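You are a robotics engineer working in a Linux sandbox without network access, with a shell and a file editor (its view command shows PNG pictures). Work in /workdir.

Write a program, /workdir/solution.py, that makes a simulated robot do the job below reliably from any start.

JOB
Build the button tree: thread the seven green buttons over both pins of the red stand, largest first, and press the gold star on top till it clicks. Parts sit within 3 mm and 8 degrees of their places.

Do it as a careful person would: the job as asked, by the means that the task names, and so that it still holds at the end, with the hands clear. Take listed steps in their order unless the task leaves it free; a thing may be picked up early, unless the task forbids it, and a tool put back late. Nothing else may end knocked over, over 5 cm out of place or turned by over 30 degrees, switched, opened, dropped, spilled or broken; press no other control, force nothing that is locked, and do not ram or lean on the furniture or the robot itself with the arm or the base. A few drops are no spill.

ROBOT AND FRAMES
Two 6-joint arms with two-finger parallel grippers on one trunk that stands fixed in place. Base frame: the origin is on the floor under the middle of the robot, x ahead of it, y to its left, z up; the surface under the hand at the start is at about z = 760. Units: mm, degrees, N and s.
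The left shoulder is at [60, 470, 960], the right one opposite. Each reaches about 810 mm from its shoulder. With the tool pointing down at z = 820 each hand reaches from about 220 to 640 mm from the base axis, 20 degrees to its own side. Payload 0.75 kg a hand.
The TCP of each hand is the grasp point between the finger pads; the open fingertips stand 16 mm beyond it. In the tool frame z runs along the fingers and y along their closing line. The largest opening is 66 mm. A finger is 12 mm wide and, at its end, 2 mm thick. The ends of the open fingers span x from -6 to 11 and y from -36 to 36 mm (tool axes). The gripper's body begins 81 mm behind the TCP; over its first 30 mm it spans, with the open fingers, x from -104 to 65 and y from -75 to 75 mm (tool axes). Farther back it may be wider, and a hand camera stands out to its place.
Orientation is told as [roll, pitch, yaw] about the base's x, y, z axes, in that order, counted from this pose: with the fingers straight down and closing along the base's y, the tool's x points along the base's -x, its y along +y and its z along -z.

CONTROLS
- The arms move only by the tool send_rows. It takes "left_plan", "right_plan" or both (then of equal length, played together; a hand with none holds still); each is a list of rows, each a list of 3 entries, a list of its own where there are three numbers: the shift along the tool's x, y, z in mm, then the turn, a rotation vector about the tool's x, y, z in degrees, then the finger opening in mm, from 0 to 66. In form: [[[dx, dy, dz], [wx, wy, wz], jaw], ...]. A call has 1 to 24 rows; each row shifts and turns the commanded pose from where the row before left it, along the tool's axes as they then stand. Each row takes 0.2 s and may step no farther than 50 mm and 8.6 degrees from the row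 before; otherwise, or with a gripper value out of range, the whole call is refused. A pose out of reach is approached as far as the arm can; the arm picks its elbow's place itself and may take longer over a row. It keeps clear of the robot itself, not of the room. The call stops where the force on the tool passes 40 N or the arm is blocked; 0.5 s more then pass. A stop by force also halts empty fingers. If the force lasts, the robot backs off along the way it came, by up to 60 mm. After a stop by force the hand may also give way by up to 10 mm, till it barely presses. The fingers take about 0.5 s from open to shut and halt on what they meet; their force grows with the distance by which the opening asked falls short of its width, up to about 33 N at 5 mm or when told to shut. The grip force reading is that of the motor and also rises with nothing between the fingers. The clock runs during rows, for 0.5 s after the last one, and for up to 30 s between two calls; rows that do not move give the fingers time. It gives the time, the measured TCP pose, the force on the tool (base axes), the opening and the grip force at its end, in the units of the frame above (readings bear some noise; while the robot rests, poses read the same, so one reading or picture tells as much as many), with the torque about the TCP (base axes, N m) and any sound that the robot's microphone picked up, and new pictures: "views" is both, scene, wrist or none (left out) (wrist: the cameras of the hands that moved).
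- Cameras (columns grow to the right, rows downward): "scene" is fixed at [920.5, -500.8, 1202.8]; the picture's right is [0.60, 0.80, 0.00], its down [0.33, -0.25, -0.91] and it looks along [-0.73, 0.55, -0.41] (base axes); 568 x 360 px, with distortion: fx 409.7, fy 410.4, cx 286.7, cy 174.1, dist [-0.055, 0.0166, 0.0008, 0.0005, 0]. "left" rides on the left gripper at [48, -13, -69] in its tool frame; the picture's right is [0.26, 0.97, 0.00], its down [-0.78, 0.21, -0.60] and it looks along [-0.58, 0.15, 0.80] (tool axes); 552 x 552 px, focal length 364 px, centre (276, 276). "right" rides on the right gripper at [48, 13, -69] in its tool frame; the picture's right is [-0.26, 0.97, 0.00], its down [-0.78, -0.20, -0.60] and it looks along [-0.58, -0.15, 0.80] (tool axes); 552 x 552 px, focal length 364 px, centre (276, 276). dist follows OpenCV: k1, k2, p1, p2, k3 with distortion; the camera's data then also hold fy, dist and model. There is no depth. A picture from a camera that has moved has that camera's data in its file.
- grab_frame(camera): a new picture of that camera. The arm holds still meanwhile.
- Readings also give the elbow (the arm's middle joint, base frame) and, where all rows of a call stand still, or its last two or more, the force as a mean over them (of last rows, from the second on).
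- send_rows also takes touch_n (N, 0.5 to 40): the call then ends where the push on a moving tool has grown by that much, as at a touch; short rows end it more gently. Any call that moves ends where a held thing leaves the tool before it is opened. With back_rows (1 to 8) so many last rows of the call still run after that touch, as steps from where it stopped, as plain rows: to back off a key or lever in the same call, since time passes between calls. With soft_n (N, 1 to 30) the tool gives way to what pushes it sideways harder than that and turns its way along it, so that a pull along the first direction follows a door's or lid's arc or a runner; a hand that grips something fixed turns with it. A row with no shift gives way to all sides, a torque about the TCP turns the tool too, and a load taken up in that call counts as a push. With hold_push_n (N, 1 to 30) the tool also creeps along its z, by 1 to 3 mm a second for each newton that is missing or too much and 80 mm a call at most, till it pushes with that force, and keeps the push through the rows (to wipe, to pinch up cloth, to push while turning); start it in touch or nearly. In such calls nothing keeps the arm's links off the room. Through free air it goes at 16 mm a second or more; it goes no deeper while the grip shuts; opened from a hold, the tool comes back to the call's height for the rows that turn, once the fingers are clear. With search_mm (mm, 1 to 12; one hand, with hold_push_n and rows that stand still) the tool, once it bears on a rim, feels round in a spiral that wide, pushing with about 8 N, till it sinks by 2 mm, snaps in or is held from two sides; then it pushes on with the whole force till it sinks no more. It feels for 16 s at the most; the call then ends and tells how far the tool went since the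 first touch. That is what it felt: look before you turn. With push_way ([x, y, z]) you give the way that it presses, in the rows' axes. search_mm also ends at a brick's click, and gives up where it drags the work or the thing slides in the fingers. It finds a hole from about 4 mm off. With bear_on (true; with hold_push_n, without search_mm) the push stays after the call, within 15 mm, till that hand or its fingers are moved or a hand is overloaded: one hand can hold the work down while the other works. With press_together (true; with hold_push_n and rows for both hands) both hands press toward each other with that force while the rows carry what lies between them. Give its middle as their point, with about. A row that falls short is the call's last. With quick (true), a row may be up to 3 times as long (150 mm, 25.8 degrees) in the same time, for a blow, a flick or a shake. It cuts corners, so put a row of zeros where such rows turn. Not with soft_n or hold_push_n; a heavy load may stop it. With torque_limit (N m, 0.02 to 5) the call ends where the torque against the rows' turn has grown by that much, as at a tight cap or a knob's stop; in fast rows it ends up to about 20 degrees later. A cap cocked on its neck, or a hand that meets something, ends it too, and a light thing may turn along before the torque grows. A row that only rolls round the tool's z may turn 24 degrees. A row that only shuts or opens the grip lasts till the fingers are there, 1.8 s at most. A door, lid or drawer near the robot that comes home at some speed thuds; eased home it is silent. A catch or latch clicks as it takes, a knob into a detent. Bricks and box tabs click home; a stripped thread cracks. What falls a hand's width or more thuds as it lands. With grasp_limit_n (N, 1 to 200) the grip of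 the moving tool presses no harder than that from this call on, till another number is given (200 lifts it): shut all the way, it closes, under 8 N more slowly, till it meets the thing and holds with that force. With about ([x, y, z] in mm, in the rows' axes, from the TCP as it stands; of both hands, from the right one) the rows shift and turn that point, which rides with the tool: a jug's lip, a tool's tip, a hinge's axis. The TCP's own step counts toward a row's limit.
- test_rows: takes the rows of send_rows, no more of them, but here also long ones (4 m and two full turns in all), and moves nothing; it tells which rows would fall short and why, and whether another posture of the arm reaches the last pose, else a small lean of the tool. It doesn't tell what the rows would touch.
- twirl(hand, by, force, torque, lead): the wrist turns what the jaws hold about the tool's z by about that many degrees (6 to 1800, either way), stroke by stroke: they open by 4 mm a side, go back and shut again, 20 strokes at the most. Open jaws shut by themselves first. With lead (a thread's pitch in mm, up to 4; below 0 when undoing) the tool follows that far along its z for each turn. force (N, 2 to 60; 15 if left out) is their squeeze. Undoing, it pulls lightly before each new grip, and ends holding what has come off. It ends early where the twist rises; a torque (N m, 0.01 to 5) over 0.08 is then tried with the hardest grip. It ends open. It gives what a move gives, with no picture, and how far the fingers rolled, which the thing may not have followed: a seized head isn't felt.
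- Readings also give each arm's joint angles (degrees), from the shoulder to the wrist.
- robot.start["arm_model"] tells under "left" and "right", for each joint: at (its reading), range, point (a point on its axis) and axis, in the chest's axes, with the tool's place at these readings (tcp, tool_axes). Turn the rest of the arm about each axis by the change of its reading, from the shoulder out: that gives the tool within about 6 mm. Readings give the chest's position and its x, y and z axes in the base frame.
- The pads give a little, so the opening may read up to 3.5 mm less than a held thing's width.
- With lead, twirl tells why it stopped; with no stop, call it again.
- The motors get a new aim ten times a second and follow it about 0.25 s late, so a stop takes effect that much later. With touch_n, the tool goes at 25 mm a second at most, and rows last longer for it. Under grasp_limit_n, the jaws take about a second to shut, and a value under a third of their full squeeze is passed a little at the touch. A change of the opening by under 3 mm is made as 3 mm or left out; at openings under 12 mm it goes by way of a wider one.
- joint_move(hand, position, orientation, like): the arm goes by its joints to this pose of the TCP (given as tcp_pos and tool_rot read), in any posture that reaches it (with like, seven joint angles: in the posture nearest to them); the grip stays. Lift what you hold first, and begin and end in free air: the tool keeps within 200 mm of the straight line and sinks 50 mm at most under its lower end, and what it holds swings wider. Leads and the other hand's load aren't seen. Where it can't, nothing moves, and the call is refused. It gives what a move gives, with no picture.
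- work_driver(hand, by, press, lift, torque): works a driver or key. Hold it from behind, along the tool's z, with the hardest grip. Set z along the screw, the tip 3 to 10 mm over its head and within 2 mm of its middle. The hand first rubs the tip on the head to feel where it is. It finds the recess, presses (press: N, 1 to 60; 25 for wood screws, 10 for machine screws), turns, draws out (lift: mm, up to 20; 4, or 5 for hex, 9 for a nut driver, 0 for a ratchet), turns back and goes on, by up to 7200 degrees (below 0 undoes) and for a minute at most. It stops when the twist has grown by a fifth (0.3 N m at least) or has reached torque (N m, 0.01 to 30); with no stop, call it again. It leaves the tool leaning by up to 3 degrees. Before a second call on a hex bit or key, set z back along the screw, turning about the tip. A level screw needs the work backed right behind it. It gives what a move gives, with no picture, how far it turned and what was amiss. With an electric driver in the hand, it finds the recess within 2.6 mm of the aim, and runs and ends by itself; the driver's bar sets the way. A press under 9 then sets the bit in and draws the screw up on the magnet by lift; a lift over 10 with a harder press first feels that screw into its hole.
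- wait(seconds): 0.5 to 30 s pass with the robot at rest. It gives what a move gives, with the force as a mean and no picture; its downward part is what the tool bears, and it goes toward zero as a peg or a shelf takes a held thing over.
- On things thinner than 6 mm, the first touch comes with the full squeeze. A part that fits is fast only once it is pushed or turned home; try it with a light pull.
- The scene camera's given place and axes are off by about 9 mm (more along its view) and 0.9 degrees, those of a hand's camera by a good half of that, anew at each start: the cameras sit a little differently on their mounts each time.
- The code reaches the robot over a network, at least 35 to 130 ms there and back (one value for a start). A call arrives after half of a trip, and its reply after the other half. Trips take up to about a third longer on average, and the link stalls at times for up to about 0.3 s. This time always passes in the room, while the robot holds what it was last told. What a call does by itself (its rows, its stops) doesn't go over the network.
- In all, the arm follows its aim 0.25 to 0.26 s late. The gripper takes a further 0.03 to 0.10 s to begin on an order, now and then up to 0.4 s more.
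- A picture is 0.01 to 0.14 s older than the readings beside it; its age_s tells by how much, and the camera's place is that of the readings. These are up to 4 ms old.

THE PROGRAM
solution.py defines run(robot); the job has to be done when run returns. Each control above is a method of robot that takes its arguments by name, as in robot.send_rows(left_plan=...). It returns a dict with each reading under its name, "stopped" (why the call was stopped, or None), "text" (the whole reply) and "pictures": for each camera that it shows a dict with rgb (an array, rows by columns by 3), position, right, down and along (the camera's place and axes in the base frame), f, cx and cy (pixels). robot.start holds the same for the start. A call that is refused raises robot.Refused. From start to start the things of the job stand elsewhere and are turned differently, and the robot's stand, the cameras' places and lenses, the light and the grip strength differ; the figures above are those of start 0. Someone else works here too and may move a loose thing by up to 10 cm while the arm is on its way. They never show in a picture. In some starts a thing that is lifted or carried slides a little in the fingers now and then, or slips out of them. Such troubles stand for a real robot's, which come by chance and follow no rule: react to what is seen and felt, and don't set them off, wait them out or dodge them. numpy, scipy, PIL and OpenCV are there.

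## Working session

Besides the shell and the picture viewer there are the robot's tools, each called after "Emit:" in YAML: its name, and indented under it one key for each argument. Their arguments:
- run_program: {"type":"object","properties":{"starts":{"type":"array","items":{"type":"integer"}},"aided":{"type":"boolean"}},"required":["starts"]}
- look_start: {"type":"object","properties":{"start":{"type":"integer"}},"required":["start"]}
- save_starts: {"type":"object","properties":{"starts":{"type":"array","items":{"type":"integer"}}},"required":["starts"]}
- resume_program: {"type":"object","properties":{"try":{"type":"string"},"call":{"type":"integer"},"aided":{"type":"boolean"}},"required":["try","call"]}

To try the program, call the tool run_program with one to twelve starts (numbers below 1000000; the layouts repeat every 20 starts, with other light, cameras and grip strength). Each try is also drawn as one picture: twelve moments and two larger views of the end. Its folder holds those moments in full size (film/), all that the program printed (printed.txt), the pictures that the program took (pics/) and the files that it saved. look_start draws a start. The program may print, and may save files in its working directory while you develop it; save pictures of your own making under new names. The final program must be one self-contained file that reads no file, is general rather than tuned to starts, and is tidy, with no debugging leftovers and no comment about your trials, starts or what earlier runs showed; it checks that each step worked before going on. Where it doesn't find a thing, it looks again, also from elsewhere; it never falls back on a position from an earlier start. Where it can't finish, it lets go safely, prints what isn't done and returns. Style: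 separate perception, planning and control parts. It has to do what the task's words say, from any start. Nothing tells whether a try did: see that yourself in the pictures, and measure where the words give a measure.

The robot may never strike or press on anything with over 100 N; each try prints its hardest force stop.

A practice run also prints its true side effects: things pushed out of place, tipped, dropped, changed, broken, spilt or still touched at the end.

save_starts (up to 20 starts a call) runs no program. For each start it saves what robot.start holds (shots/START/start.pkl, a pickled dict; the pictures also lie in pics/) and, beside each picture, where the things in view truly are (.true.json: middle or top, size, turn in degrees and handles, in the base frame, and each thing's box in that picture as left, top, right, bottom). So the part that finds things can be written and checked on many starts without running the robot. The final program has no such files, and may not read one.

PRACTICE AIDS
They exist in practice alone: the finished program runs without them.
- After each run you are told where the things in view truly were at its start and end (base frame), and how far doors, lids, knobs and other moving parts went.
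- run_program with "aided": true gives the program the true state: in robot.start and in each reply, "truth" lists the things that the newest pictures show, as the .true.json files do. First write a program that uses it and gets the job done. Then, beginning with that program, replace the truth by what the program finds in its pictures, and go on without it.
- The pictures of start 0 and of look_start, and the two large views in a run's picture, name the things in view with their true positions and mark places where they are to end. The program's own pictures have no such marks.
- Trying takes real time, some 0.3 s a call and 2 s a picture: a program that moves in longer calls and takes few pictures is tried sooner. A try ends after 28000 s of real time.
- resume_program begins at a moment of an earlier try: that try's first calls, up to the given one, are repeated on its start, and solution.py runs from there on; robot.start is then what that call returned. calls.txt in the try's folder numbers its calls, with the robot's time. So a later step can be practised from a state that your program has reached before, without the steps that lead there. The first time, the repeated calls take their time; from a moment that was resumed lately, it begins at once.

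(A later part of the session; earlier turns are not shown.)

```bash
cd /workdir && wc -l src/*.py && cat dev/build.sh && cat src/10_base.py src/20_models.py
```

```text
  110 src/10_base.py
  170 src/20_models.py
  307 src/30_vision.py
  155 src/35_parts.py
  242 src/40_planning.py
  161 src/50_control.py
  226 src/60_job.py
 1371 total
#!/bin/bash
# build.sh [devfile]: concatenates the sources; with a dev file, appends it (its run() overrides)
cd /workdir; cat src/*.py > core.py
if [ -n "$1" ]; then cat core.py "$1" > solution.py; else cp core.py solution.py; fi
python3 -m py_compile solution.py
"""Builds the button tree: seven buttons over the stand's two pins, then the star.

The motors' readings are steady but offset, so the program first calibrates both
arms and hand cameras against the stand and the fingertips. Each part is then
found, grasped, measured again in the hand, lined up over the pins and lowered.

Layout: geometry, models of the parts and the arm, perception, planning, control,
and the job itself. Lengths are in mm, angles in degrees, poses are 4 x 4 matrices.
"""
import copy
import itertools
from collections import namedtuple

import cv2
import numpy as np
from scipy.optimize import linear_sum_assignment
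from scipy.spatial.transform import Rotation

# ------------------------------------------------------------------ geometry

UP = np.array([0.0, 0.0, 1.0])
TOOL_DOWN = np.diag([-1.0, 1.0, -1.0])


def rotation(vector):
    return cv2.Rodrigues(np.radians(np.asarray(vector, float)))[0]


def rotation_vector(matrix):
    return np.degrees(cv2.Rodrigues(np.ascontiguousarray(matrix))[0].ravel())


def frame(position=(0, 0, 0), axes=np.eye(3)):
    pose = np.eye(4)
    pose[:3, :3], pose[:3, 3] = axes, position
    return pose


def inverse(pose):
    return frame(-pose[:3, :3].T @ pose[:3, 3], pose[:3, :3].T)


def transform(pose, points):
    return np.asarray(points, float) @ pose[:3, :3].T + pose[:3, 3]


def shifted(pose, shift):
    return frame(pose[:3, 3] + shift, pose[:3, :3])


def nudged(pose, step):
    """The pose shifted by step[:3] and turned in place by step[3:], in its parent's axes."""
    return frame(pose[:3, 3] + step[:3], rotation(step[3:6]) @ pose[:3, :3])


def difference(goal, pose):
    """The step that nudges pose onto goal."""
    return np.r_[goal[:3, 3] - pose[:3, 3], rotation_vector(goal[:3, :3] @ pose[:3, :3].T)]


def spun(pose, angle):
    """The pose turned about its own z axis."""
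    return pose @ frame(axes=rotation(angle * UP))


def tool_axes(heading, lean):
    """A tool whose fingers point down, leaning out toward the heading; the camera is behind."""
    return rotation(heading * UP) @ rotation([0, -lean, 0]) @ TOOL_DOWN


def heading_of(vector):
    return np.degrees(np.arctan2(vector[1], vector[0]))


def slope_of(pose):
    """The angle between the pose's z axis and the vertical."""
    return np.degrees(np.arccos(np.clip(pose[2, 2], -1, 1)))


def unit(vector):
    return vector / np.linalg.norm(vector, axis=-1, keepdims=True)


def rotated(vectors, axis, angles):
    """Many vectors turned about one axis, each by its own angle."""
    angles = np.radians(angles)[..., None]
    along = (vectors @ axis)[..., None] * axis
    return along + np.cos(angles) * (vectors - along) + np.sin(angles) * np.cross(axis, vectors)


def turn_between(axis, first, second):
    """The angles about an axis that take the first vectors toward the second."""
    return np.degrees(np.arctan2(np.cross(first, second) @ axis,
                                 np.sum(first * second, -1) - (first @ axis) * (second @ axis)))


def robust_fit(residuals, start, spread, rounds=4, scale=0.5):
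    """Gauss-Newton with Cauchy weights; spread is each unknown's prior width about zero."""
    values, spread = np.array(start, float), np.asarray(spread, float)
    for _ in range(rounds):
        errors = residuals(values)
        slopes = np.array([residuals(values + 1e-3 * axis) - errors
                           for axis in np.eye(len(values))]).T / 1e-3
        width = max(scale, 2 * np.median(np.abs(errors))) if len(errors) else scale
        weights = 1 / (width ** 2 + errors ** 2)
        normal = slopes.T @ (slopes * weights[:, None]) + np.diag(spread ** -2)
        values -= np.linalg.solve(normal, slopes.T @ (weights * errors) + values / spread ** 2)
    return values


# -------------------------------------------------------------------- models

SIDES = {'left': 1, 'right': -1}
TABLE_Z, BOARD_Z = 760.0, 769.0
DECK_X, DECK_Z = 185.0, 840.0                     # the front edge and the top of the robot's own deck
SEARCH_AREA = ((200.0, -620.0), (680.0, 620.0))   # the low and high corner of where parts are looked for
BOARD_AREA = ((-145.0, 65.0), (-310.0, 310.0))    # x and y ranges in the stand's frame

# The stand's frame is at its foot, with the pins side by side and the longer one toward +y.
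POT_RADIUS, DISC_HEIGHT, DISC_RADIUS = 34.0, 44.4, 29.3
TRUNK_HEIGHT, SHORT_PIN, LONG_PIN = 66.0, 143.0, 146.0
PIN_OFFSET, PIN_RADIUS = 5.5, 1.35

# A button's frame is at its middle, with z through its face and the holes along y.
BUTTON_DIAMETERS = (58, 52, 46, 40, 35, 30, 25)
BUTTON_THICKNESS, BUTTON_FILLET = 10.0, 0.8
HOLE_RADIUS, HOLE_DEPTH = 2.2, 0.7    # of the dark spot that a hole shows as

# The star's frame is under its hub, with z toward its top and the holes along y.
HUB_DIAMETER = 24
HUB_PROFILE = ((11.3, 0.0), (11.8, 0.5), (11.8, 10.7), (8.8, 13.7))    # radius, z
STAR_MIDDLE, STAR_OUTER, STAR_INNER, STAR_THICKNESS = 29.0, 20.3, 10.2, 11.1

FULL_GAP = 66.0
FINGER_TIP_Z, FINGER_TIP_X = 16.0, (-2.5, 7.8)
FINGER_SECTIONS = [(FINGER_TIP_Z, *FINGER_TIP_X, 1.5), (-58.0, -14.7, 23.7, 31.0)]    # z, x from, x to, thickness


def ring(radius, z, y=0.0, count=48):
    angles = np.linspace(0, 2 * np.pi, count, endpoint=False)
    return np.c_[radius * np.cos(angles), y + radius * np.sin(angles), np.full(count, z)]


def button_solids(diameter):
    """Shapes are lists of convex solids, each given by its vertices."""
    radius, half = diameter / 2 - 0.1 - BUTTON_FILLET, BUTTON_THICKNESS / 2 - BUTTON_FILLET
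    return [np.vstack([ring(radius + BUTTON_FILLET * np.cos(a), side * (half + BUTTON_FILLET * np.sin(a)))
                       for side in (-1, 1) for a in np.linspace(0, np.pi / 2, 4)])]


def star_solids():
    angles = np.radians(np.arange(10) * 36)
    radii = np.tile([STAR_OUTER, STAR_INNER], 5)
    corners = np.c_[np.zeros(10), radii * np.sin(angles), STAR_MIDDLE + radii * np.cos(angles)]
    half = np.array([STAR_THICKNESS / 2, 0, 0])
    arms = [np.vstack([corners[[k - 1, k, k + 1]], [0, 0, STAR_MIDDLE]]) for k in range(0, 10, 2)]
    return ([np.vstack([arm - half, arm + half]) for arm in arms]
            + [np.vstack([ring(radius, z) for radius, z in HUB_PROFILE])])


def disc_solids():
    return [ring(DISC_RADIUS, DISC_HEIGHT)]


def tree_solids(stacked):
    """The stand and what is on it, generously."""
    top = TRUNK_HEIGHT + BUTTON_THICKNESS * stacked
    return [np.vstack([ring(POT_RADIUS, 0), ring(POT_RADIUS, DISC_HEIGHT + 2)]), *pin_solids(),
            *(np.vstack([ring(diameter / 2 + 1, TRUNK_HEIGHT + k * BUTTON_THICKNESS),
                         ring(diameter / 2 + 1, TRUNK_HEIGHT + (k + 1) * BUTTON_THICKNESS)])
              for k, diameter in enumerate(BUTTON_DIAMETERS[:stacked])),
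            np.vstack([ring(11, DISC_HEIGHT), ring(11, min(top, LONG_PIN))])]


def pin_solids():
    return [np.vstack([ring(PIN_RADIUS, TRUNK_HEIGHT, y, 16), ring(PIN_RADIUS, top - 2, y, 16), ring(0.8, top, y, 16)])
            for y, top in ((-PIN_OFFSET, SHORT_PIN), (PIN_OFFSET, LONG_PIN))]


def finger_solids(gap):
    return [np.array([[x, side * (gap / 2 + y), z] for z, near, far, thickness in FINGER_SECTIONS
                      for x in (near, far) for y in (0.45, thickness)]) for side in (-1, 1)]


class Part:
    """A button or the star: its shape, its width where it is gripped, and how it lies on a flat surface."""

    def __init__(self, diameter=None):
        if diameter:
            self.kind, self.name, self.width = 'button', f'the {diameter} mm button', diameter
            self.solids, self.underside, self.reach = button_solids(diameter), -BUTTON_THICKNESS / 2, diameter / 2
            self.balls = np.c_[np.vstack([ring(diameter / 2 - 5, 0, count=12), [0, 0, 0]]), np.full(13, 6)]
            self.middle, self.lying = np.zeros(3), frame(-self.underside * UP)
            self.rests = [np.eye(3)] + [rotation(yaw * UP) @ rotation([tilt, 0, 0])
                                        for tilt in (17, 33) for yaw in range(0, 360, 45)]
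        else:
            self.kind, self.name, self.width = 'star', 'the star', HUB_DIAMETER
            self.solids, self.underside, self.reach = star_solids(), 0.0, 30.0
            self.balls = np.array([[0, 0, 7, 13], [0, 0, 28, 12], [0, 0, 42, 8], [0, 13, 33, 8], [0, -13, 33, 8]])
            self.middle, self.lying = np.array([0, 0, 21.0]), frame([21, 0, 13], rotation([0, -99, 0]))
            self.rests = [rotation(yaw * UP) @ rotation([0, -tilt, 0])
                          for tilt in (87, 106) for yaw in range(0, 360, 12)]


BUTTONS = [Part(diameter) for diameter in BUTTON_DIAMETERS]
STAR = Part()
PARTS = BUTTONS + [STAR]


class Chain:
    """One arm's kinematics, from the robot's own description of its joints."""

    def __init__(self, start, side):
        model = start['arm_model'][side]
        self.used = [k for k, (low, high) in enumerate(model['range']) if high > low]
        chest = frame(start['chest position'], rotation(rotation_vector(np.transpose(start['chest axes']))))
        self.home = np.array(model['at'])[self.used]
        self.limits = np.array(model['range'])[self.used]
        self.points = transform(chest, model['point'])[self.used]
        self.axes = unit(np.array(model['axis'])[self.used]) @ chest[:3, :3].T
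        self.tool = chest @ frame(model['tcp'], rotation(rotation_vector(np.transpose(model['tool_axes']))))
        self.shoulder = self.points[1]
        self.hand_length = np.linalg.norm(self.tool[:3, 3] - self.points[4])
        self.span = sum(np.linalg.norm(self.points[a] - self.points[b]) for a, b in ((1, 2), (2, 4)))

    def solve_forward(self, angles):
        """The tool's pose, and the joints' points and axes."""
        turn, shift, points, axes = np.eye(3), np.zeros(3), [], []
        for point, axis, angle in zip(self.points, self.axes, angles - self.home):
            points.append(turn @ point + shift)
            axes.append(turn @ axis)
            turn = turn @ rotation(axis * angle)
            shift = points[-1] - turn @ point
        return frame(shift, turn) @ self.tool, np.array(points), np.array(axes)

    def pose(self, angles):
        return self.solve_forward(angles)[0]

    def jacobian(self, angles):
        """The tool's pose, and its change in mm and degrees for a degree of each joint."""
        pose, points, axes = self.solve_forward(angles)
        return pose, np.vstack([np.radians(np.cross(axes, pose[:3, 3] - points)).T, axes.T])

    def wrist(self, poses):
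        return poses[..., :3, 3] - self.hand_length * poses[..., :3, 2]

    def slack(self, poses):
        """How much farther the arm could stretch."""
        return self.span - np.linalg.norm(self.wrist(poses) - self.shoulder, axis=-1)

    def angles(self, poses):
        """The joint angles for one pose or many, elbow up and wrist bent as at the start."""
        waist, shoulder, elbow, forearm, bend, roll = self.axes
        upper, fore = self.points[2] - self.shoulder, self.points[4] - self.points[2]
        reach = self.wrist(poses) - self.shoulder
        turns = [turn_between(waist, upper + fore, reach)]
        reach = rotated(reach, waist, -turns[0])
        cosine = (np.sum(reach ** 2, -1) - upper @ upper - fore @ fore) / 2 / np.sqrt((upper @ upper) * (fore @ fore))
        folding = self._opening(elbow, upper, fore, cosine)
        turns += [turn_between(shoulder, upper + rotated(fore, elbow, folding), reach), folding]
        pointing, across = (poses[..., :3, :3] @ (self.tool[:3, :3].T @ axis) for axis in (roll, bend))
        for axis, turn in zip(self.axes, turns):
            pointing, across = rotated(pointing, axis, -turn), rotated(across, axis, -turn)
        bending = self._opening(bend, forearm, roll, pointing @ forearm)
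        turns += [turn_between(forearm, rotated(roll, bend, bending), pointing), bending]
        turns.append(turn_between(roll, bend, rotated(rotated(across, forearm, -turns[3]), bend, -bending)))
        return (self.home + np.stack(turns, -1) + 180) % 360 - 180

    @staticmethod
    def _opening(axis, first, second, cosine):
        """The turn of the second vector that gives its angle with the first this cosine."""
        now = turn_between(axis, first, second)
        return np.sign(now) * np.degrees(np.arccos(np.clip(cosine, -1, 1))) - now

    def ease(self, poses):
        """How far poses are from full stretch, joint stops and a straight wrist; below 0 is too near."""
        angles = self.angles(poses)
        from_stops = np.minimum(angles - self.limits[:, 0], self.limits[:, 1] - angles).min(-1)
        return np.min([self.slack(poses) - 8, 2 * (from_stops - 4.5), np.abs(angles[..., 4]) - 18], axis=0)
```

```bash
cd /workdir && cat src/30_vision.py
```

```text
# ---------------------------------------------------------------- perception

def greenness(rgb):
    red, green, blue = np.moveaxis(rgb, -1, 0)
    return np.clip(((green - np.maximum(red, blue)) / (red + green + blue + 30) - 0.02) / 0.06, 0, 1)


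def goldness(rgb):
    red, green, blue = np.moveaxis(rgb, -1, 0)
    warm = np.clip((red - green) / 8 + 1, 0, 1)
    return warm * np.clip(((np.minimum(red, green) - blue) / (red + green + blue + 30) - 0.11) / 0.13, 0, 1)


def redness(rgb):
    red, green, blue = np.moveaxis(rgb, -1, 0)
    return np.clip(((red - 2 * green + blue) / (red + green + blue + 30) - 0.03) / 0.10, 0, 1)


def whiteness(rgb):
    return np.clip((rgb.min(-1) / (rgb.max(-1) + 10) - 0.55) / 0.15, 0, 1)


def dimness(rgb):
    return -np.log(rgb.max(-1) + 8)


def darkness(rgb):
    return np.clip((5.0 - np.log(rgb.max(-1) + 1)) / 0.9, 0, 1)


class View:
    """A hand camera's picture, with the motor angles and the opening that it was taken at."""

    def __init__(self, rig, side, motors, gap, picture):
        self.rig, self.side, self.motors, self.gap = rig, side, motors, gap
        self.rgb = cv2.GaussianBlur(picture['rgb'].astype(np.float32), (0, 0), 0.6)
        self.focal = picture['f']
        self.centre = np.array([picture['cx'], picture['cy']]) - 0.5

    def changed(self, **changes):
        other = copy.copy(self)
        vars(other).update(changes)
        return other

    def riding(self):
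        """The same picture with the tool's frame taken for the world's, for things in the hand."""
        return self.changed(motors=None)

    @property
    def tool(self):
        return np.eye(4) if self.motors is None else self.rig.tool(self.side, self.motors)

    @property
    def camera(self):
        return self.tool @ self.rig.mounts[self.side]

    def pixels(self, points):
        """Where points given in the camera's frame appear."""
        return self.focal * points[..., :2] / np.maximum(points[..., 2:], 1.0) + self.centre

    def project(self, pose, points):
        return self.pixels(transform(inverse(self.camera) @ pose, points))

    def colours(self, pixels):
        pixels = pixels.astype(np.float32)
        return cv2.remap(self.rgb, pixels[..., 0], pixels[..., 1], cv2.INTER_LINEAR)

    def on_level(self, pixel, z):
        """The point at height z that a pixel looks at, or None for a pixel near the horizon."""
        camera = self.camera
        ray = camera[:3, :3] @ np.r_[(pixel - self.centre) / self.focal, 1]
        return camera[:3, 3] + ray * (z - camera[2, 3]) / ray[2] if ray[2] < -0.25 else None

    def mask(self, bodies, margin=0):
        """The pixels covered by bodies, a list of (pose, solids)."""
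        image = np.zeros(self.rgb.shape[:2], np.uint8)
        for pose, solids in bodies:
            to_camera = inverse(self.camera) @ pose
            for solid in solids:
                points = transform(to_camera, solid)
                if points[:, 2].min() > 2:
                    hull = cv2.convexHull(np.clip(self.pixels(points), -9000, 9000).astype(np.float32))
                    cv2.fillConvexPoly(image, np.round(hull * 16).astype(np.int32), 1, shift=4)
        if margin:
            image = cv2.dilate(image, cv2.getStructuringElement(cv2.MORPH_ELLIPSE, (2 * margin + 1,) * 2))
        return image

    def hidden(self, bodies=(), margin=4):
        """The pixels at the picture's border or behind the fingers or the given bodies."""
        image = self.mask([(self.tool, finger_solids(self.gap)), *bodies], margin)
        image[:4] = image[-4:] = image[:, :4] = image[:, -4:] = 1
        return image


def covered(mask, pixels):
    columns, rows = np.clip(np.round(pixels), 0, np.array(mask.shape[::-1]) - 1).astype(int).T
    return mask[rows, columns] > 0


class Edges(namedtuple('Edges', 'view points normals offsets expected')):
    """Model points on an outline, each with the line in the picture that it was found on."""

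    def errors(self, to_camera):
        return np.sum(self.view.pixels(transform(to_camera, self.points)) * self.normals, 1) - self.offsets

    def support(self, pose, within=1.0):
        """The share of the expected outline that was found where the pose puts it."""
        errors = self.errors(inverse(self.view.camera) @ pose)
        return np.sum(np.abs(errors) < within) / max(self.expected, 1)


def outline(view, pose, solids, spacing=3.0):
    """Points along the solids' common outline: in their frame, in the picture, and the normals."""
    to_camera = inverse(view.camera) @ pose
    found = []
    for solid in solids:
        seen = transform(to_camera, solid)
        pixels = view.pixels(seen)
        hull = cv2.convexHull(pixels.astype(np.float32), clockwise=False, returnPoints=False).ravel()
        ahead = np.roll(hull, -1)
        sides = pixels[ahead] - pixels[hull]
        lengths = np.linalg.norm(sides, axis=1) + 1e-9
        ends = np.cumsum(lengths)
        marks = np.arange(spacing / 2, min(ends[-1], 4000), spacing)
        k = np.searchsorted(ends, marks)
        share = 1 - (ends[k] - marks) / lengths[k]
        share = (share * seen[hull[k], 2] / (share * seen[hull[k], 2] + (1 - share) * seen[ahead[k], 2]))[:, None]
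        found.append((solid[hull[k]] * (1 - share) + solid[ahead[k]] * share,
                      np.c_[sides[k, 1], -sides[k, 0]] / lengths[k, None]))
    points, normals = (np.vstack(column) for column in zip(*found))
    pixels = view.pixels(transform(to_camera, points))
    if len(solids) > 1:
        outer = ~covered(view.mask([(pose, solids)]), pixels + 2.5 * normals)
        return points[outer], pixels[outer], normals[outer]
    return points, pixels, normals


Feature = namedtuple('Feature', 'solids colour wanted', defaults=[None])    # wanted picks points of the outline


def find_edges(view, pose, feature, reach, hidden):
    """Searches across a feature's expected outline for where its colour ends."""
    points, pixels, normals = outline(view, pose, feature.solids)
    visible = ~covered(hidden, pixels)
    if feature.wanted:
        visible &= feature.wanted(points)
    points, pixels, normals = points[visible], pixels[visible], normals[visible]
    if not len(points):
        return Edges(view, points, normals, np.zeros(0), 0)
    steps = np.arange(-reach - 6, reach + 6.01, 0.5)
    profiles = view.colours(pixels[:, None] + steps[:, None] * normals[:, None])
    sums = np.cumsum(feature.colour(profiles), axis=1)
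    places = np.arange(12, len(steps) - 12)
    drop = (sums[:, places - 1] - sums[:, places - 6] - sums[:, places + 5] + sums[:, places]) / 5
    best = np.argmax(drop * (1 - 0.3 * (steps[places] / reach) ** 2), axis=1)
    rows, coarse = np.arange(len(points))[:, None], places[best]
    strong = drop[rows[:, 0], best] > 0.25
    place = coarse
    for _ in range(2):
        window = profiles[rows, place[:, None] + np.arange(-6, 7)]
        window = window - 0.5 * window.mean(-1, keepdims=True)
        inside, outside = window[:, :3].mean(1), window[:, -3:].mean(1)
        contrast = inside - outside
        share = np.einsum('nkc,nc->nk', window[:, 2:-2] - outside[:, None], contrast)
        share = np.clip(share / (np.sum(contrast ** 2, 1, keepdims=True) + 1e-6), 0, 1)
        exact = place - 4.5 + share.sum(1)
        place = np.clip(np.round(exact).astype(int), coarse - 4, coarse + 4)
    along = steps[0] + 0.5 * exact
    good = strong & (np.linalg.norm(contrast, axis=1) > 12) & ~covered(hidden, pixels + along[:, None] * normals)
    offsets = np.sum(pixels * normals, 1) + along
    return Edges(view, points[good], normals[good], offsets[good], len(points))


def fit_body(views, pose, features, spread, reaches, masks=None):
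    """Moves a body onto its features' outlines in the views; gives its pose and the edges found."""
    masks = masks or [view.hidden() for view in views]
    from_world = [inverse(view.camera) for view in views for _ in features]
    step = np.zeros(6)
    for reach in reaches:
        found = [find_edges(view, nudged(pose, step), feature, reach, mask)
                 for view, mask in zip(views, masks) for feature in features]

        def errors(values):
            moved = nudged(pose, values)
            return np.concatenate([edges.errors(back @ moved) for edges, back in zip(found, from_world)])

        step = robust_fit(errors, step, spread, rounds=3)
    return nudged(pose, step), found


DISC = Feature(disc_solids(), lambda rgb: 1 - redness(rgb))
PINS = Feature(pin_solids(), goldness, lambda points: points[:, 2] > TRUNK_HEIGHT + 4)


def spot_stand(view):
    """The stand's pose by its white disc in a red rim, or None."""
    pitch = 2.0
    grid = np.stack(np.meshgrid(np.arange(200, 750, pitch), np.arange(-450, 450, pitch), indexing='ij'), -1)
    plane = view.colours(view.project(np.eye(4), np.dstack([grid, np.full(grid.shape[:2], BOARD_Z + DISC_HEIGHT)])))
    radii = pitch * np.hypot(*np.mgrid[-18:19, -18:19])
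    rim, inner = np.abs(radii - DISC_RADIUS - 2) < 2.5, np.abs(radii - 0.7 * DISC_RADIUS) < 5
    score = (cv2.filter2D(redness(plane), -1, rim / rim.sum())
             * cv2.filter2D(whiteness(plane) * plane.any(-1), -1, inner / inner.sum()))
    best = np.unravel_index(np.argmax(score), score.shape)
    if score[best] < 0.12:
        return None
    pose, (edges,) = fit_body([view], frame([*grid[best], BOARD_Z]), [DISC], [10, 10, 10, 3, 3, 0.01], (6, 4, 3))
    return (pose, edges) if edges.support(pose) > 0.6 and len(edges.points) > 30 else None


class Rig:
    """What is learnt about this robot: motor offsets, camera mounts, and where the stand is."""

    ARM_SPREAD = [1.5, 1.0, 1.0, 2.5, 2.0, 2.5, 4, 4, 4, 0.5, 0.5, 0.5]
    STAND_SPREAD = [30, 30, 0.7, 5]

    def __init__(self, start):
        self.chains = {side: Chain(start, side) for side in SIDES}
        self.given_mounts = {}
        for side in SIDES:
            picture = start['pictures'][side]
            axes = rotation(rotation_vector(np.c_[picture['right'], picture['down'], picture['along']]))
            self.given_mounts[side] = inverse(self.chains[side].tool) @ frame(picture['position'], axes)
        self.offsets = {side: np.zeros(6) for side in SIDES}
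        self.mounts = dict(self.given_mounts)
        self.values = np.zeros(28)
        self.first_guess = self.stand = None
        self.stand_edges, self.finger_edges = [], []

    def tool(self, side, motors):
        return self.chains[side].pose(motors + self.offsets[side])

    def _adopt(self, values):
        self.values = values
        if self.first_guess is not None:
            self.stand = nudged(self.first_guess, np.r_[values[:3], 0, 0, values[3]])
        for side, part in zip(SIDES, values[4:].reshape(2, 12)):
            self.offsets[side] = part[:6]
            self.mounts[side] = nudged(self.given_mounts[side], part[6:])

    def _errors(self, values):
        self._adopt(values)
        return np.concatenate(
            [edges.errors(inverse(edges.view.camera) @ self.stand) for edges in self.stand_edges]
            + [edges.errors(inverse(self.mounts[edges.view.side])) for edges in self.finger_edges])

    def _solve(self, rounds=4):
        self._adopt(robust_fit(self._errors, self.values, self.STAND_SPREAD + 2 * self.ARM_SPREAD, rounds))

    def fit_fingers(self, views):
        """Places each camera relative to its open fingertips."""
        for side in SIDES:
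            own = [view for view in views if view.side == side]
            self.finger_edges += self._finger_edges(own)
        self._solve()

    @staticmethod
    def _finger_edges(views):
        """The fingers stay put while the background changes, so the views are merged."""
        merged = views[0].changed(motors=None, rgb=np.float32(np.percentile([view.rgb for view in views], 75, axis=0)))
        tips = Feature(finger_solids(merged.gap), darkness, lambda points: points[:, 2] > -8)
        points, _, normals = outline(merged, merged.tool, tips.solids)
        points, normals = points[tips.wanted(points)], normals[tips.wanted(points)]
        dark = darkness(merged.rgb)

        def contrast(shift):
            pixels = merged.project(merged.tool, points + shift)
            inside, outside = (cv2.remap(dark, *np.float32(pixels + way * normals).T[:, None], cv2.INTER_LINEAR)
                               for way in (-5, 5))
            return np.mean(inside - outside)

        shift = max(itertools.product(np.arange(-12, 12.1, 1.5), np.arange(-12, 12.1, 1.5), (-9, -6, -3, 0, 3, 6, 9)),
                    key=contrast)
        return fit_body([merged], frame(shift), [tips], [5, 5, 5, 0.5, 0.5, 0.5], (8, 4, 3), [merged.mask([])])[1]

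    def fit_disc(self, views):
        """A first calibration from the stand's white disc; False if no view shows it."""
        spotted = [found for found in map(spot_stand, views) if found]
        if not spotted:
            return False
        middle = np.median([pose[:3, 3] for pose, _ in spotted], axis=0)
        spotted = [(pose, edges) for pose, edges in spotted if np.linalg.norm((pose[:3, 3] - middle)[:2]) < 60]
        if self.first_guess is None:
            self.first_guess = frame([*middle[:2], BOARD_Z])
        self.stand_edges = [edges for _, edges in spotted]
        self._solve(rounds=8)
        return bool(spotted)

    def fit_pins(self, views, close_views):
        """The full calibration from disc and pins; gives the share of the pins' outlines matched."""
        axis = np.array([[0, y, z] for y in (-PIN_OFFSET, PIN_OFFSET)
                         for z in np.arange(TRUNK_HEIGHT + 5, SHORT_PIN - 2, 2)])

        def gold_along_pins(angle):
            return sum(goldness(view.colours(view.project(spun(self.stand, angle), axis)[None])).mean()
                       for view in close_views)

        self.first_guess = spun(self.first_guess, max(np.arange(-88, 90, 4), key=gold_along_pins))
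        self._adopt(self.values)
        for reach in (7, 4, 2.5):
            discs = [find_edges(view, self.stand, DISC, reach, view.hidden()) for view in views]
            pins = [find_edges(view, self.stand, PINS, reach, view.hidden()) for view in close_views]
            self.stand_edges = [edges for edges in discs + pins if len(edges.points) > max(12, 0.4 * edges.expected)]
            self._solve()
        return np.median([edges.support(self.stand) for edges in pins])
```

```bash
cd /workdir && cat src/35_parts.py
```

```text
Sighting = namedtuple('Sighting', 'part pose quality')
COLOURS = {'button': greenness, 'star': goldness}


def patches(view, kind, hidden):
    """Yields the places on the work surface where a kind of part's colour shows, each with its pixels."""
    coloured = np.uint8((COLOURS[kind](view.rgb) > 0.6) & (hidden == 0))
    coloured = cv2.morphologyEx(coloured, cv2.MORPH_CLOSE, np.ones((5, 5), np.uint8))
    contours = cv2.findContours(coloured, cv2.RETR_EXTERNAL, cv2.CHAIN_APPROX_SIMPLE)[0]
    cv2.drawContours(coloured, [contour for contour in contours if cv2.contourArea(contour) < 60000], -1, 1, -1)
    depth = cv2.distanceTransform(coloured, cv2.DIST_L2, 5)
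    labels = cv2.connectedComponents(cv2.morphologyEx(coloured, cv2.MORPH_OPEN, np.ones((3, 3), np.uint8)))[1]
    rows, columns = np.indices(depth.shape)
    for _ in range(30):
        _, radius, _, peak = cv2.minMaxLoc(depth)
        if radius < 5:
            return
        place = view.on_level(np.array(peak, float), BOARD_Z + 5)
        scale = 1.0 if place is None else view.focal / transform(inverse(view.camera), place)[2]
        extent = 1.5 * radius + (8 if kind == 'button' else 22) * scale
        patch = (labels == labels[peak[::-1]]) & (np.hypot(columns - peak[0], rows - peak[1]) < extent)
        depth[patch] = depth[peak[::-1]] = 0
        if place is not None and 6 < radius / scale < 38:
            place = view.on_level(np.array([columns[patch].mean(), rows[patch].mean()]), BOARD_Z + 5)
            if place is not None:
                yield place, patch


def guesses(view, part, place, patch, hidden):
    """Resting poses of a part at a patch, with how well each covers it, the best first."""
    found = []
    for axes in part.rests:
        pose = frame(place - axes @ part.middle, axes)
        shape = (view.mask([(pose, part.solids)]) > 0) & (hidden == 0)
        found.append((np.count_nonzero(shape & patch) / max(np.count_nonzero(shape | patch), 1), pose))
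    return sorted(found, key=lambda guess: -guess[0])


def silhouette(part):
    """A button's glossy side mirrors what it lies on, so only the edge of its face is trusted."""
    if part is STAR:
        return Feature(part.solids, goldness)
    return Feature(part.solids, greenness, lambda points: points[:, 2] > 2)


def holes(part):
    z = HOLE_DEPTH if part is STAR else BUTTON_THICKNESS / 2 - HOLE_DEPTH
    return [Feature([ring(HOLE_RADIUS, z, y)], dimness) for y in (-PIN_OFFSET, PIN_OFFSET)]


def match(views, part, pose, features, spread, reaches, masks):
    """Fits a part in the views; its quality is the share of its outline that was found."""
    pose, found = fit_body(views, pose, features, spread, reaches, masks)
    matched = sum(edges.support(pose, 1.2) * edges.expected for edges in found)
    least = 0.4 * max(len(outline(view, pose, part.solids)[0]) for view in views)
    return Sighting(part, pose, matched / max(sum(edges.expected for edges in found), least, 1))


def refine(views, part, pose, spread, masks, reaches=(12, 6, 3)):
    """The part fitted from a rough pose: by its outline, then a button by its holes too."""
    features = [Feature(part.solids, COLOURS[part.kind])]
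    seen = match(views, part, pose, features, spread, reaches, masks)
    if part is STAR:
        return seen
    pose = with_holes(views, seen.pose)
    if pose is None:
        return seen._replace(quality=0.0)
    return match(views, part, pose, [silhouette(part), *holes(part)], spread, (5, 3, 2.5), masks)


def glimpses(view, kind, tree):
    """Yields what looks like a part from afar, with its size as a share of that part's."""
    hidden, eye = view.hidden([tree]), view.camera[:3, 3]
    for place, patch in patches(view, kind, hidden):
        if np.all((place[:2] > SEARCH_AREA[0]) & (place[:2] < SEARCH_AREA[1])):
            cover, pose, part = max(((*guesses(view, part, place, patch, hidden)[0], part) for part in PARTS
                                     if part.kind == kind), key=lambda guess: guess[0])
            if cover > 0.55:
                seen = match([view], part, pose, [Feature(part.solids, COLOURS[kind])], [30, 30, 30, 8, 8, 12],
                             (6, 4, 2.5), [hidden])
                ray = transform(seen.pose, part.middle) - eye
                size = (BOARD_Z + 5 - eye[2]) / ray[2]
                whole = np.mean(~covered(hidden, outline(view, seen.pose, part.solids)[1]))
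                yield seen._replace(pose=shifted(seen.pose, (size - 1) * ray), quality=seen.quality * whole), size


def survey_parts(views, parts, tree):
    """Rough poses of those of the parts that show in views from afar."""
    things = []
    for seen, size in sorted((glimpse for view in views for kind in COLOURS for glimpse in glimpses(view, kind, tree)),
                             key=lambda glimpse: -glimpse[0].quality):
        if seen.quality > 0.4 and all(np.linalg.norm((seen.pose - other.pose)[:2, 3]) > 22 for other, _ in things):
            things.append((seen, size * seen.part.width))
    gains = np.array([[max(0.0, seen.quality - (np.log(width / part.width) / 0.2) ** 2) * (seen.part.kind == part.kind)
                       for seen, width in things] for part in parts]).reshape(len(parts), -1)
    return {parts[row]: things[column][0].pose for row, column in zip(*linear_sum_assignment(gains, maximize=True))
            if gains[row, column] > 0}


def locate(views, part, near, tree):
    """The pose of a loose part near a place, from close views of it, or None."""
    masks, best = [view.hidden([tree]) for view in views], Sighting(part, None, 0.7)
    for view, hidden in zip(views, masks):
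        for place, patch in patches(view, part.kind, hidden):
            for cover, pose in guesses(view, part, place, patch, hidden)[:3]:
                if cover > 0.5 and np.linalg.norm((place - near)[:2]) < 130 and best.quality < 0.9:
                    seen = refine(views, part, pose, [10, 10, 6, 15, 15, 15], masks, (18, 10, 5, 3))
                    if seen.quality > best.quality and abs(transform(seen.pose, part.middle)[2] - BOARD_Z - 5) < 14:
                        best = seen
    return best.pose


def in_hand(view, part, hold):
    """The pose in the tool's frame of the part between the fingers, or None."""
    view = view.riding()
    masks, best = [view.hidden()], Sighting(part, None, 0.6)
    slides = [(0, 0, 0)] + [(x, z, turn) for x, z in ((0, 0), (6, 0), (-6, 0), (0, 6)) for turn in (0, -20, 20)][1:]
    for x, z, turn in slides:
        start = nudged(hold, np.array([x, -hold[1, 3], z, 0, turn, 0]))
        seen = refine([view], part, start, [6, 0.5, 6, 1.5, 15, 1.5] if part is STAR else [6, 0.5, 6, 4, 15, 4], masks,
                      (20, 10, 5, 3))
        best = max(best, seen, key=lambda sighting: sighting.quality)
        if best.quality > 0.85:
            break
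    return best.pose


def seated(view, part, seat):
    """How far a part is seen from its seat on the tree, as a shift and a turn, or None if it isn't there."""
    seen = match([view], part, seat, [silhouette(part)], [1, 1, 8, 2, 2, 2], (14, 7, 3), [view.hidden()])
    return difference(seen.pose, seat) if seen.quality > 0.55 else None


def with_holes(views, pose):
    """A button's pose turned so that its holes lie along y, or None if it shows no holes."""
    pitch = 0.25
    grid = pitch * np.stack(np.meshgrid(np.arange(-48, 49), np.arange(-48, 49), indexing='ij'), -1)
    face = np.dstack([grid, np.full(grid.shape[:2], BUTTON_THICKNESS / 2)])
    hole = np.float32(np.linalg.norm(grid[36:-36, 36:-36], axis=-1) < HOLE_RADIUS)
    surround = np.float32(np.abs(np.linalg.norm(grid[32:-32, 32:-32], axis=-1) - HOLE_RADIUS - 1.2) < 0.5)
    marks = np.zeros(grid.shape[:2], np.float32)
    for view in views:
        colours = view.colours(view.project(pose, face))
        usual = np.median(colours, axis=(0, 1))
        unusual = np.float32(np.minimum(np.linalg.norm(colours - usual, axis=-1) / (np.linalg.norm(usual) + 1), 0.35))
        marks += cv2.filter2D(unusual, -1, hole / hole.sum()) - cv2.filter2D(unusual, -1, surround / surround.sum())
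    angles = np.arange(-90, 90, 2.0)
    spokes = PIN_OFFSET / pitch * np.c_[-np.sin(np.radians(angles)), np.cos(np.radians(angles))]
    middles = np.array(list(itertools.product(np.arange(-10, 10.1), repeat=2)))
    first, second = (cv2.remap(marks, *np.float32(48 + middles[:, None] + way * spokes).T[::-1], cv2.INTER_LINEAR) for way in (-1, 1))
    score = (np.minimum(first, second) + first + second) / 3 / len(views)
    angle, middle = np.unravel_index(np.argmax(score), score.shape)
    return spun(pose @ frame([*pitch * middles[middle], 0]), angles[angle]) if score.max() > 0.03 else None
```

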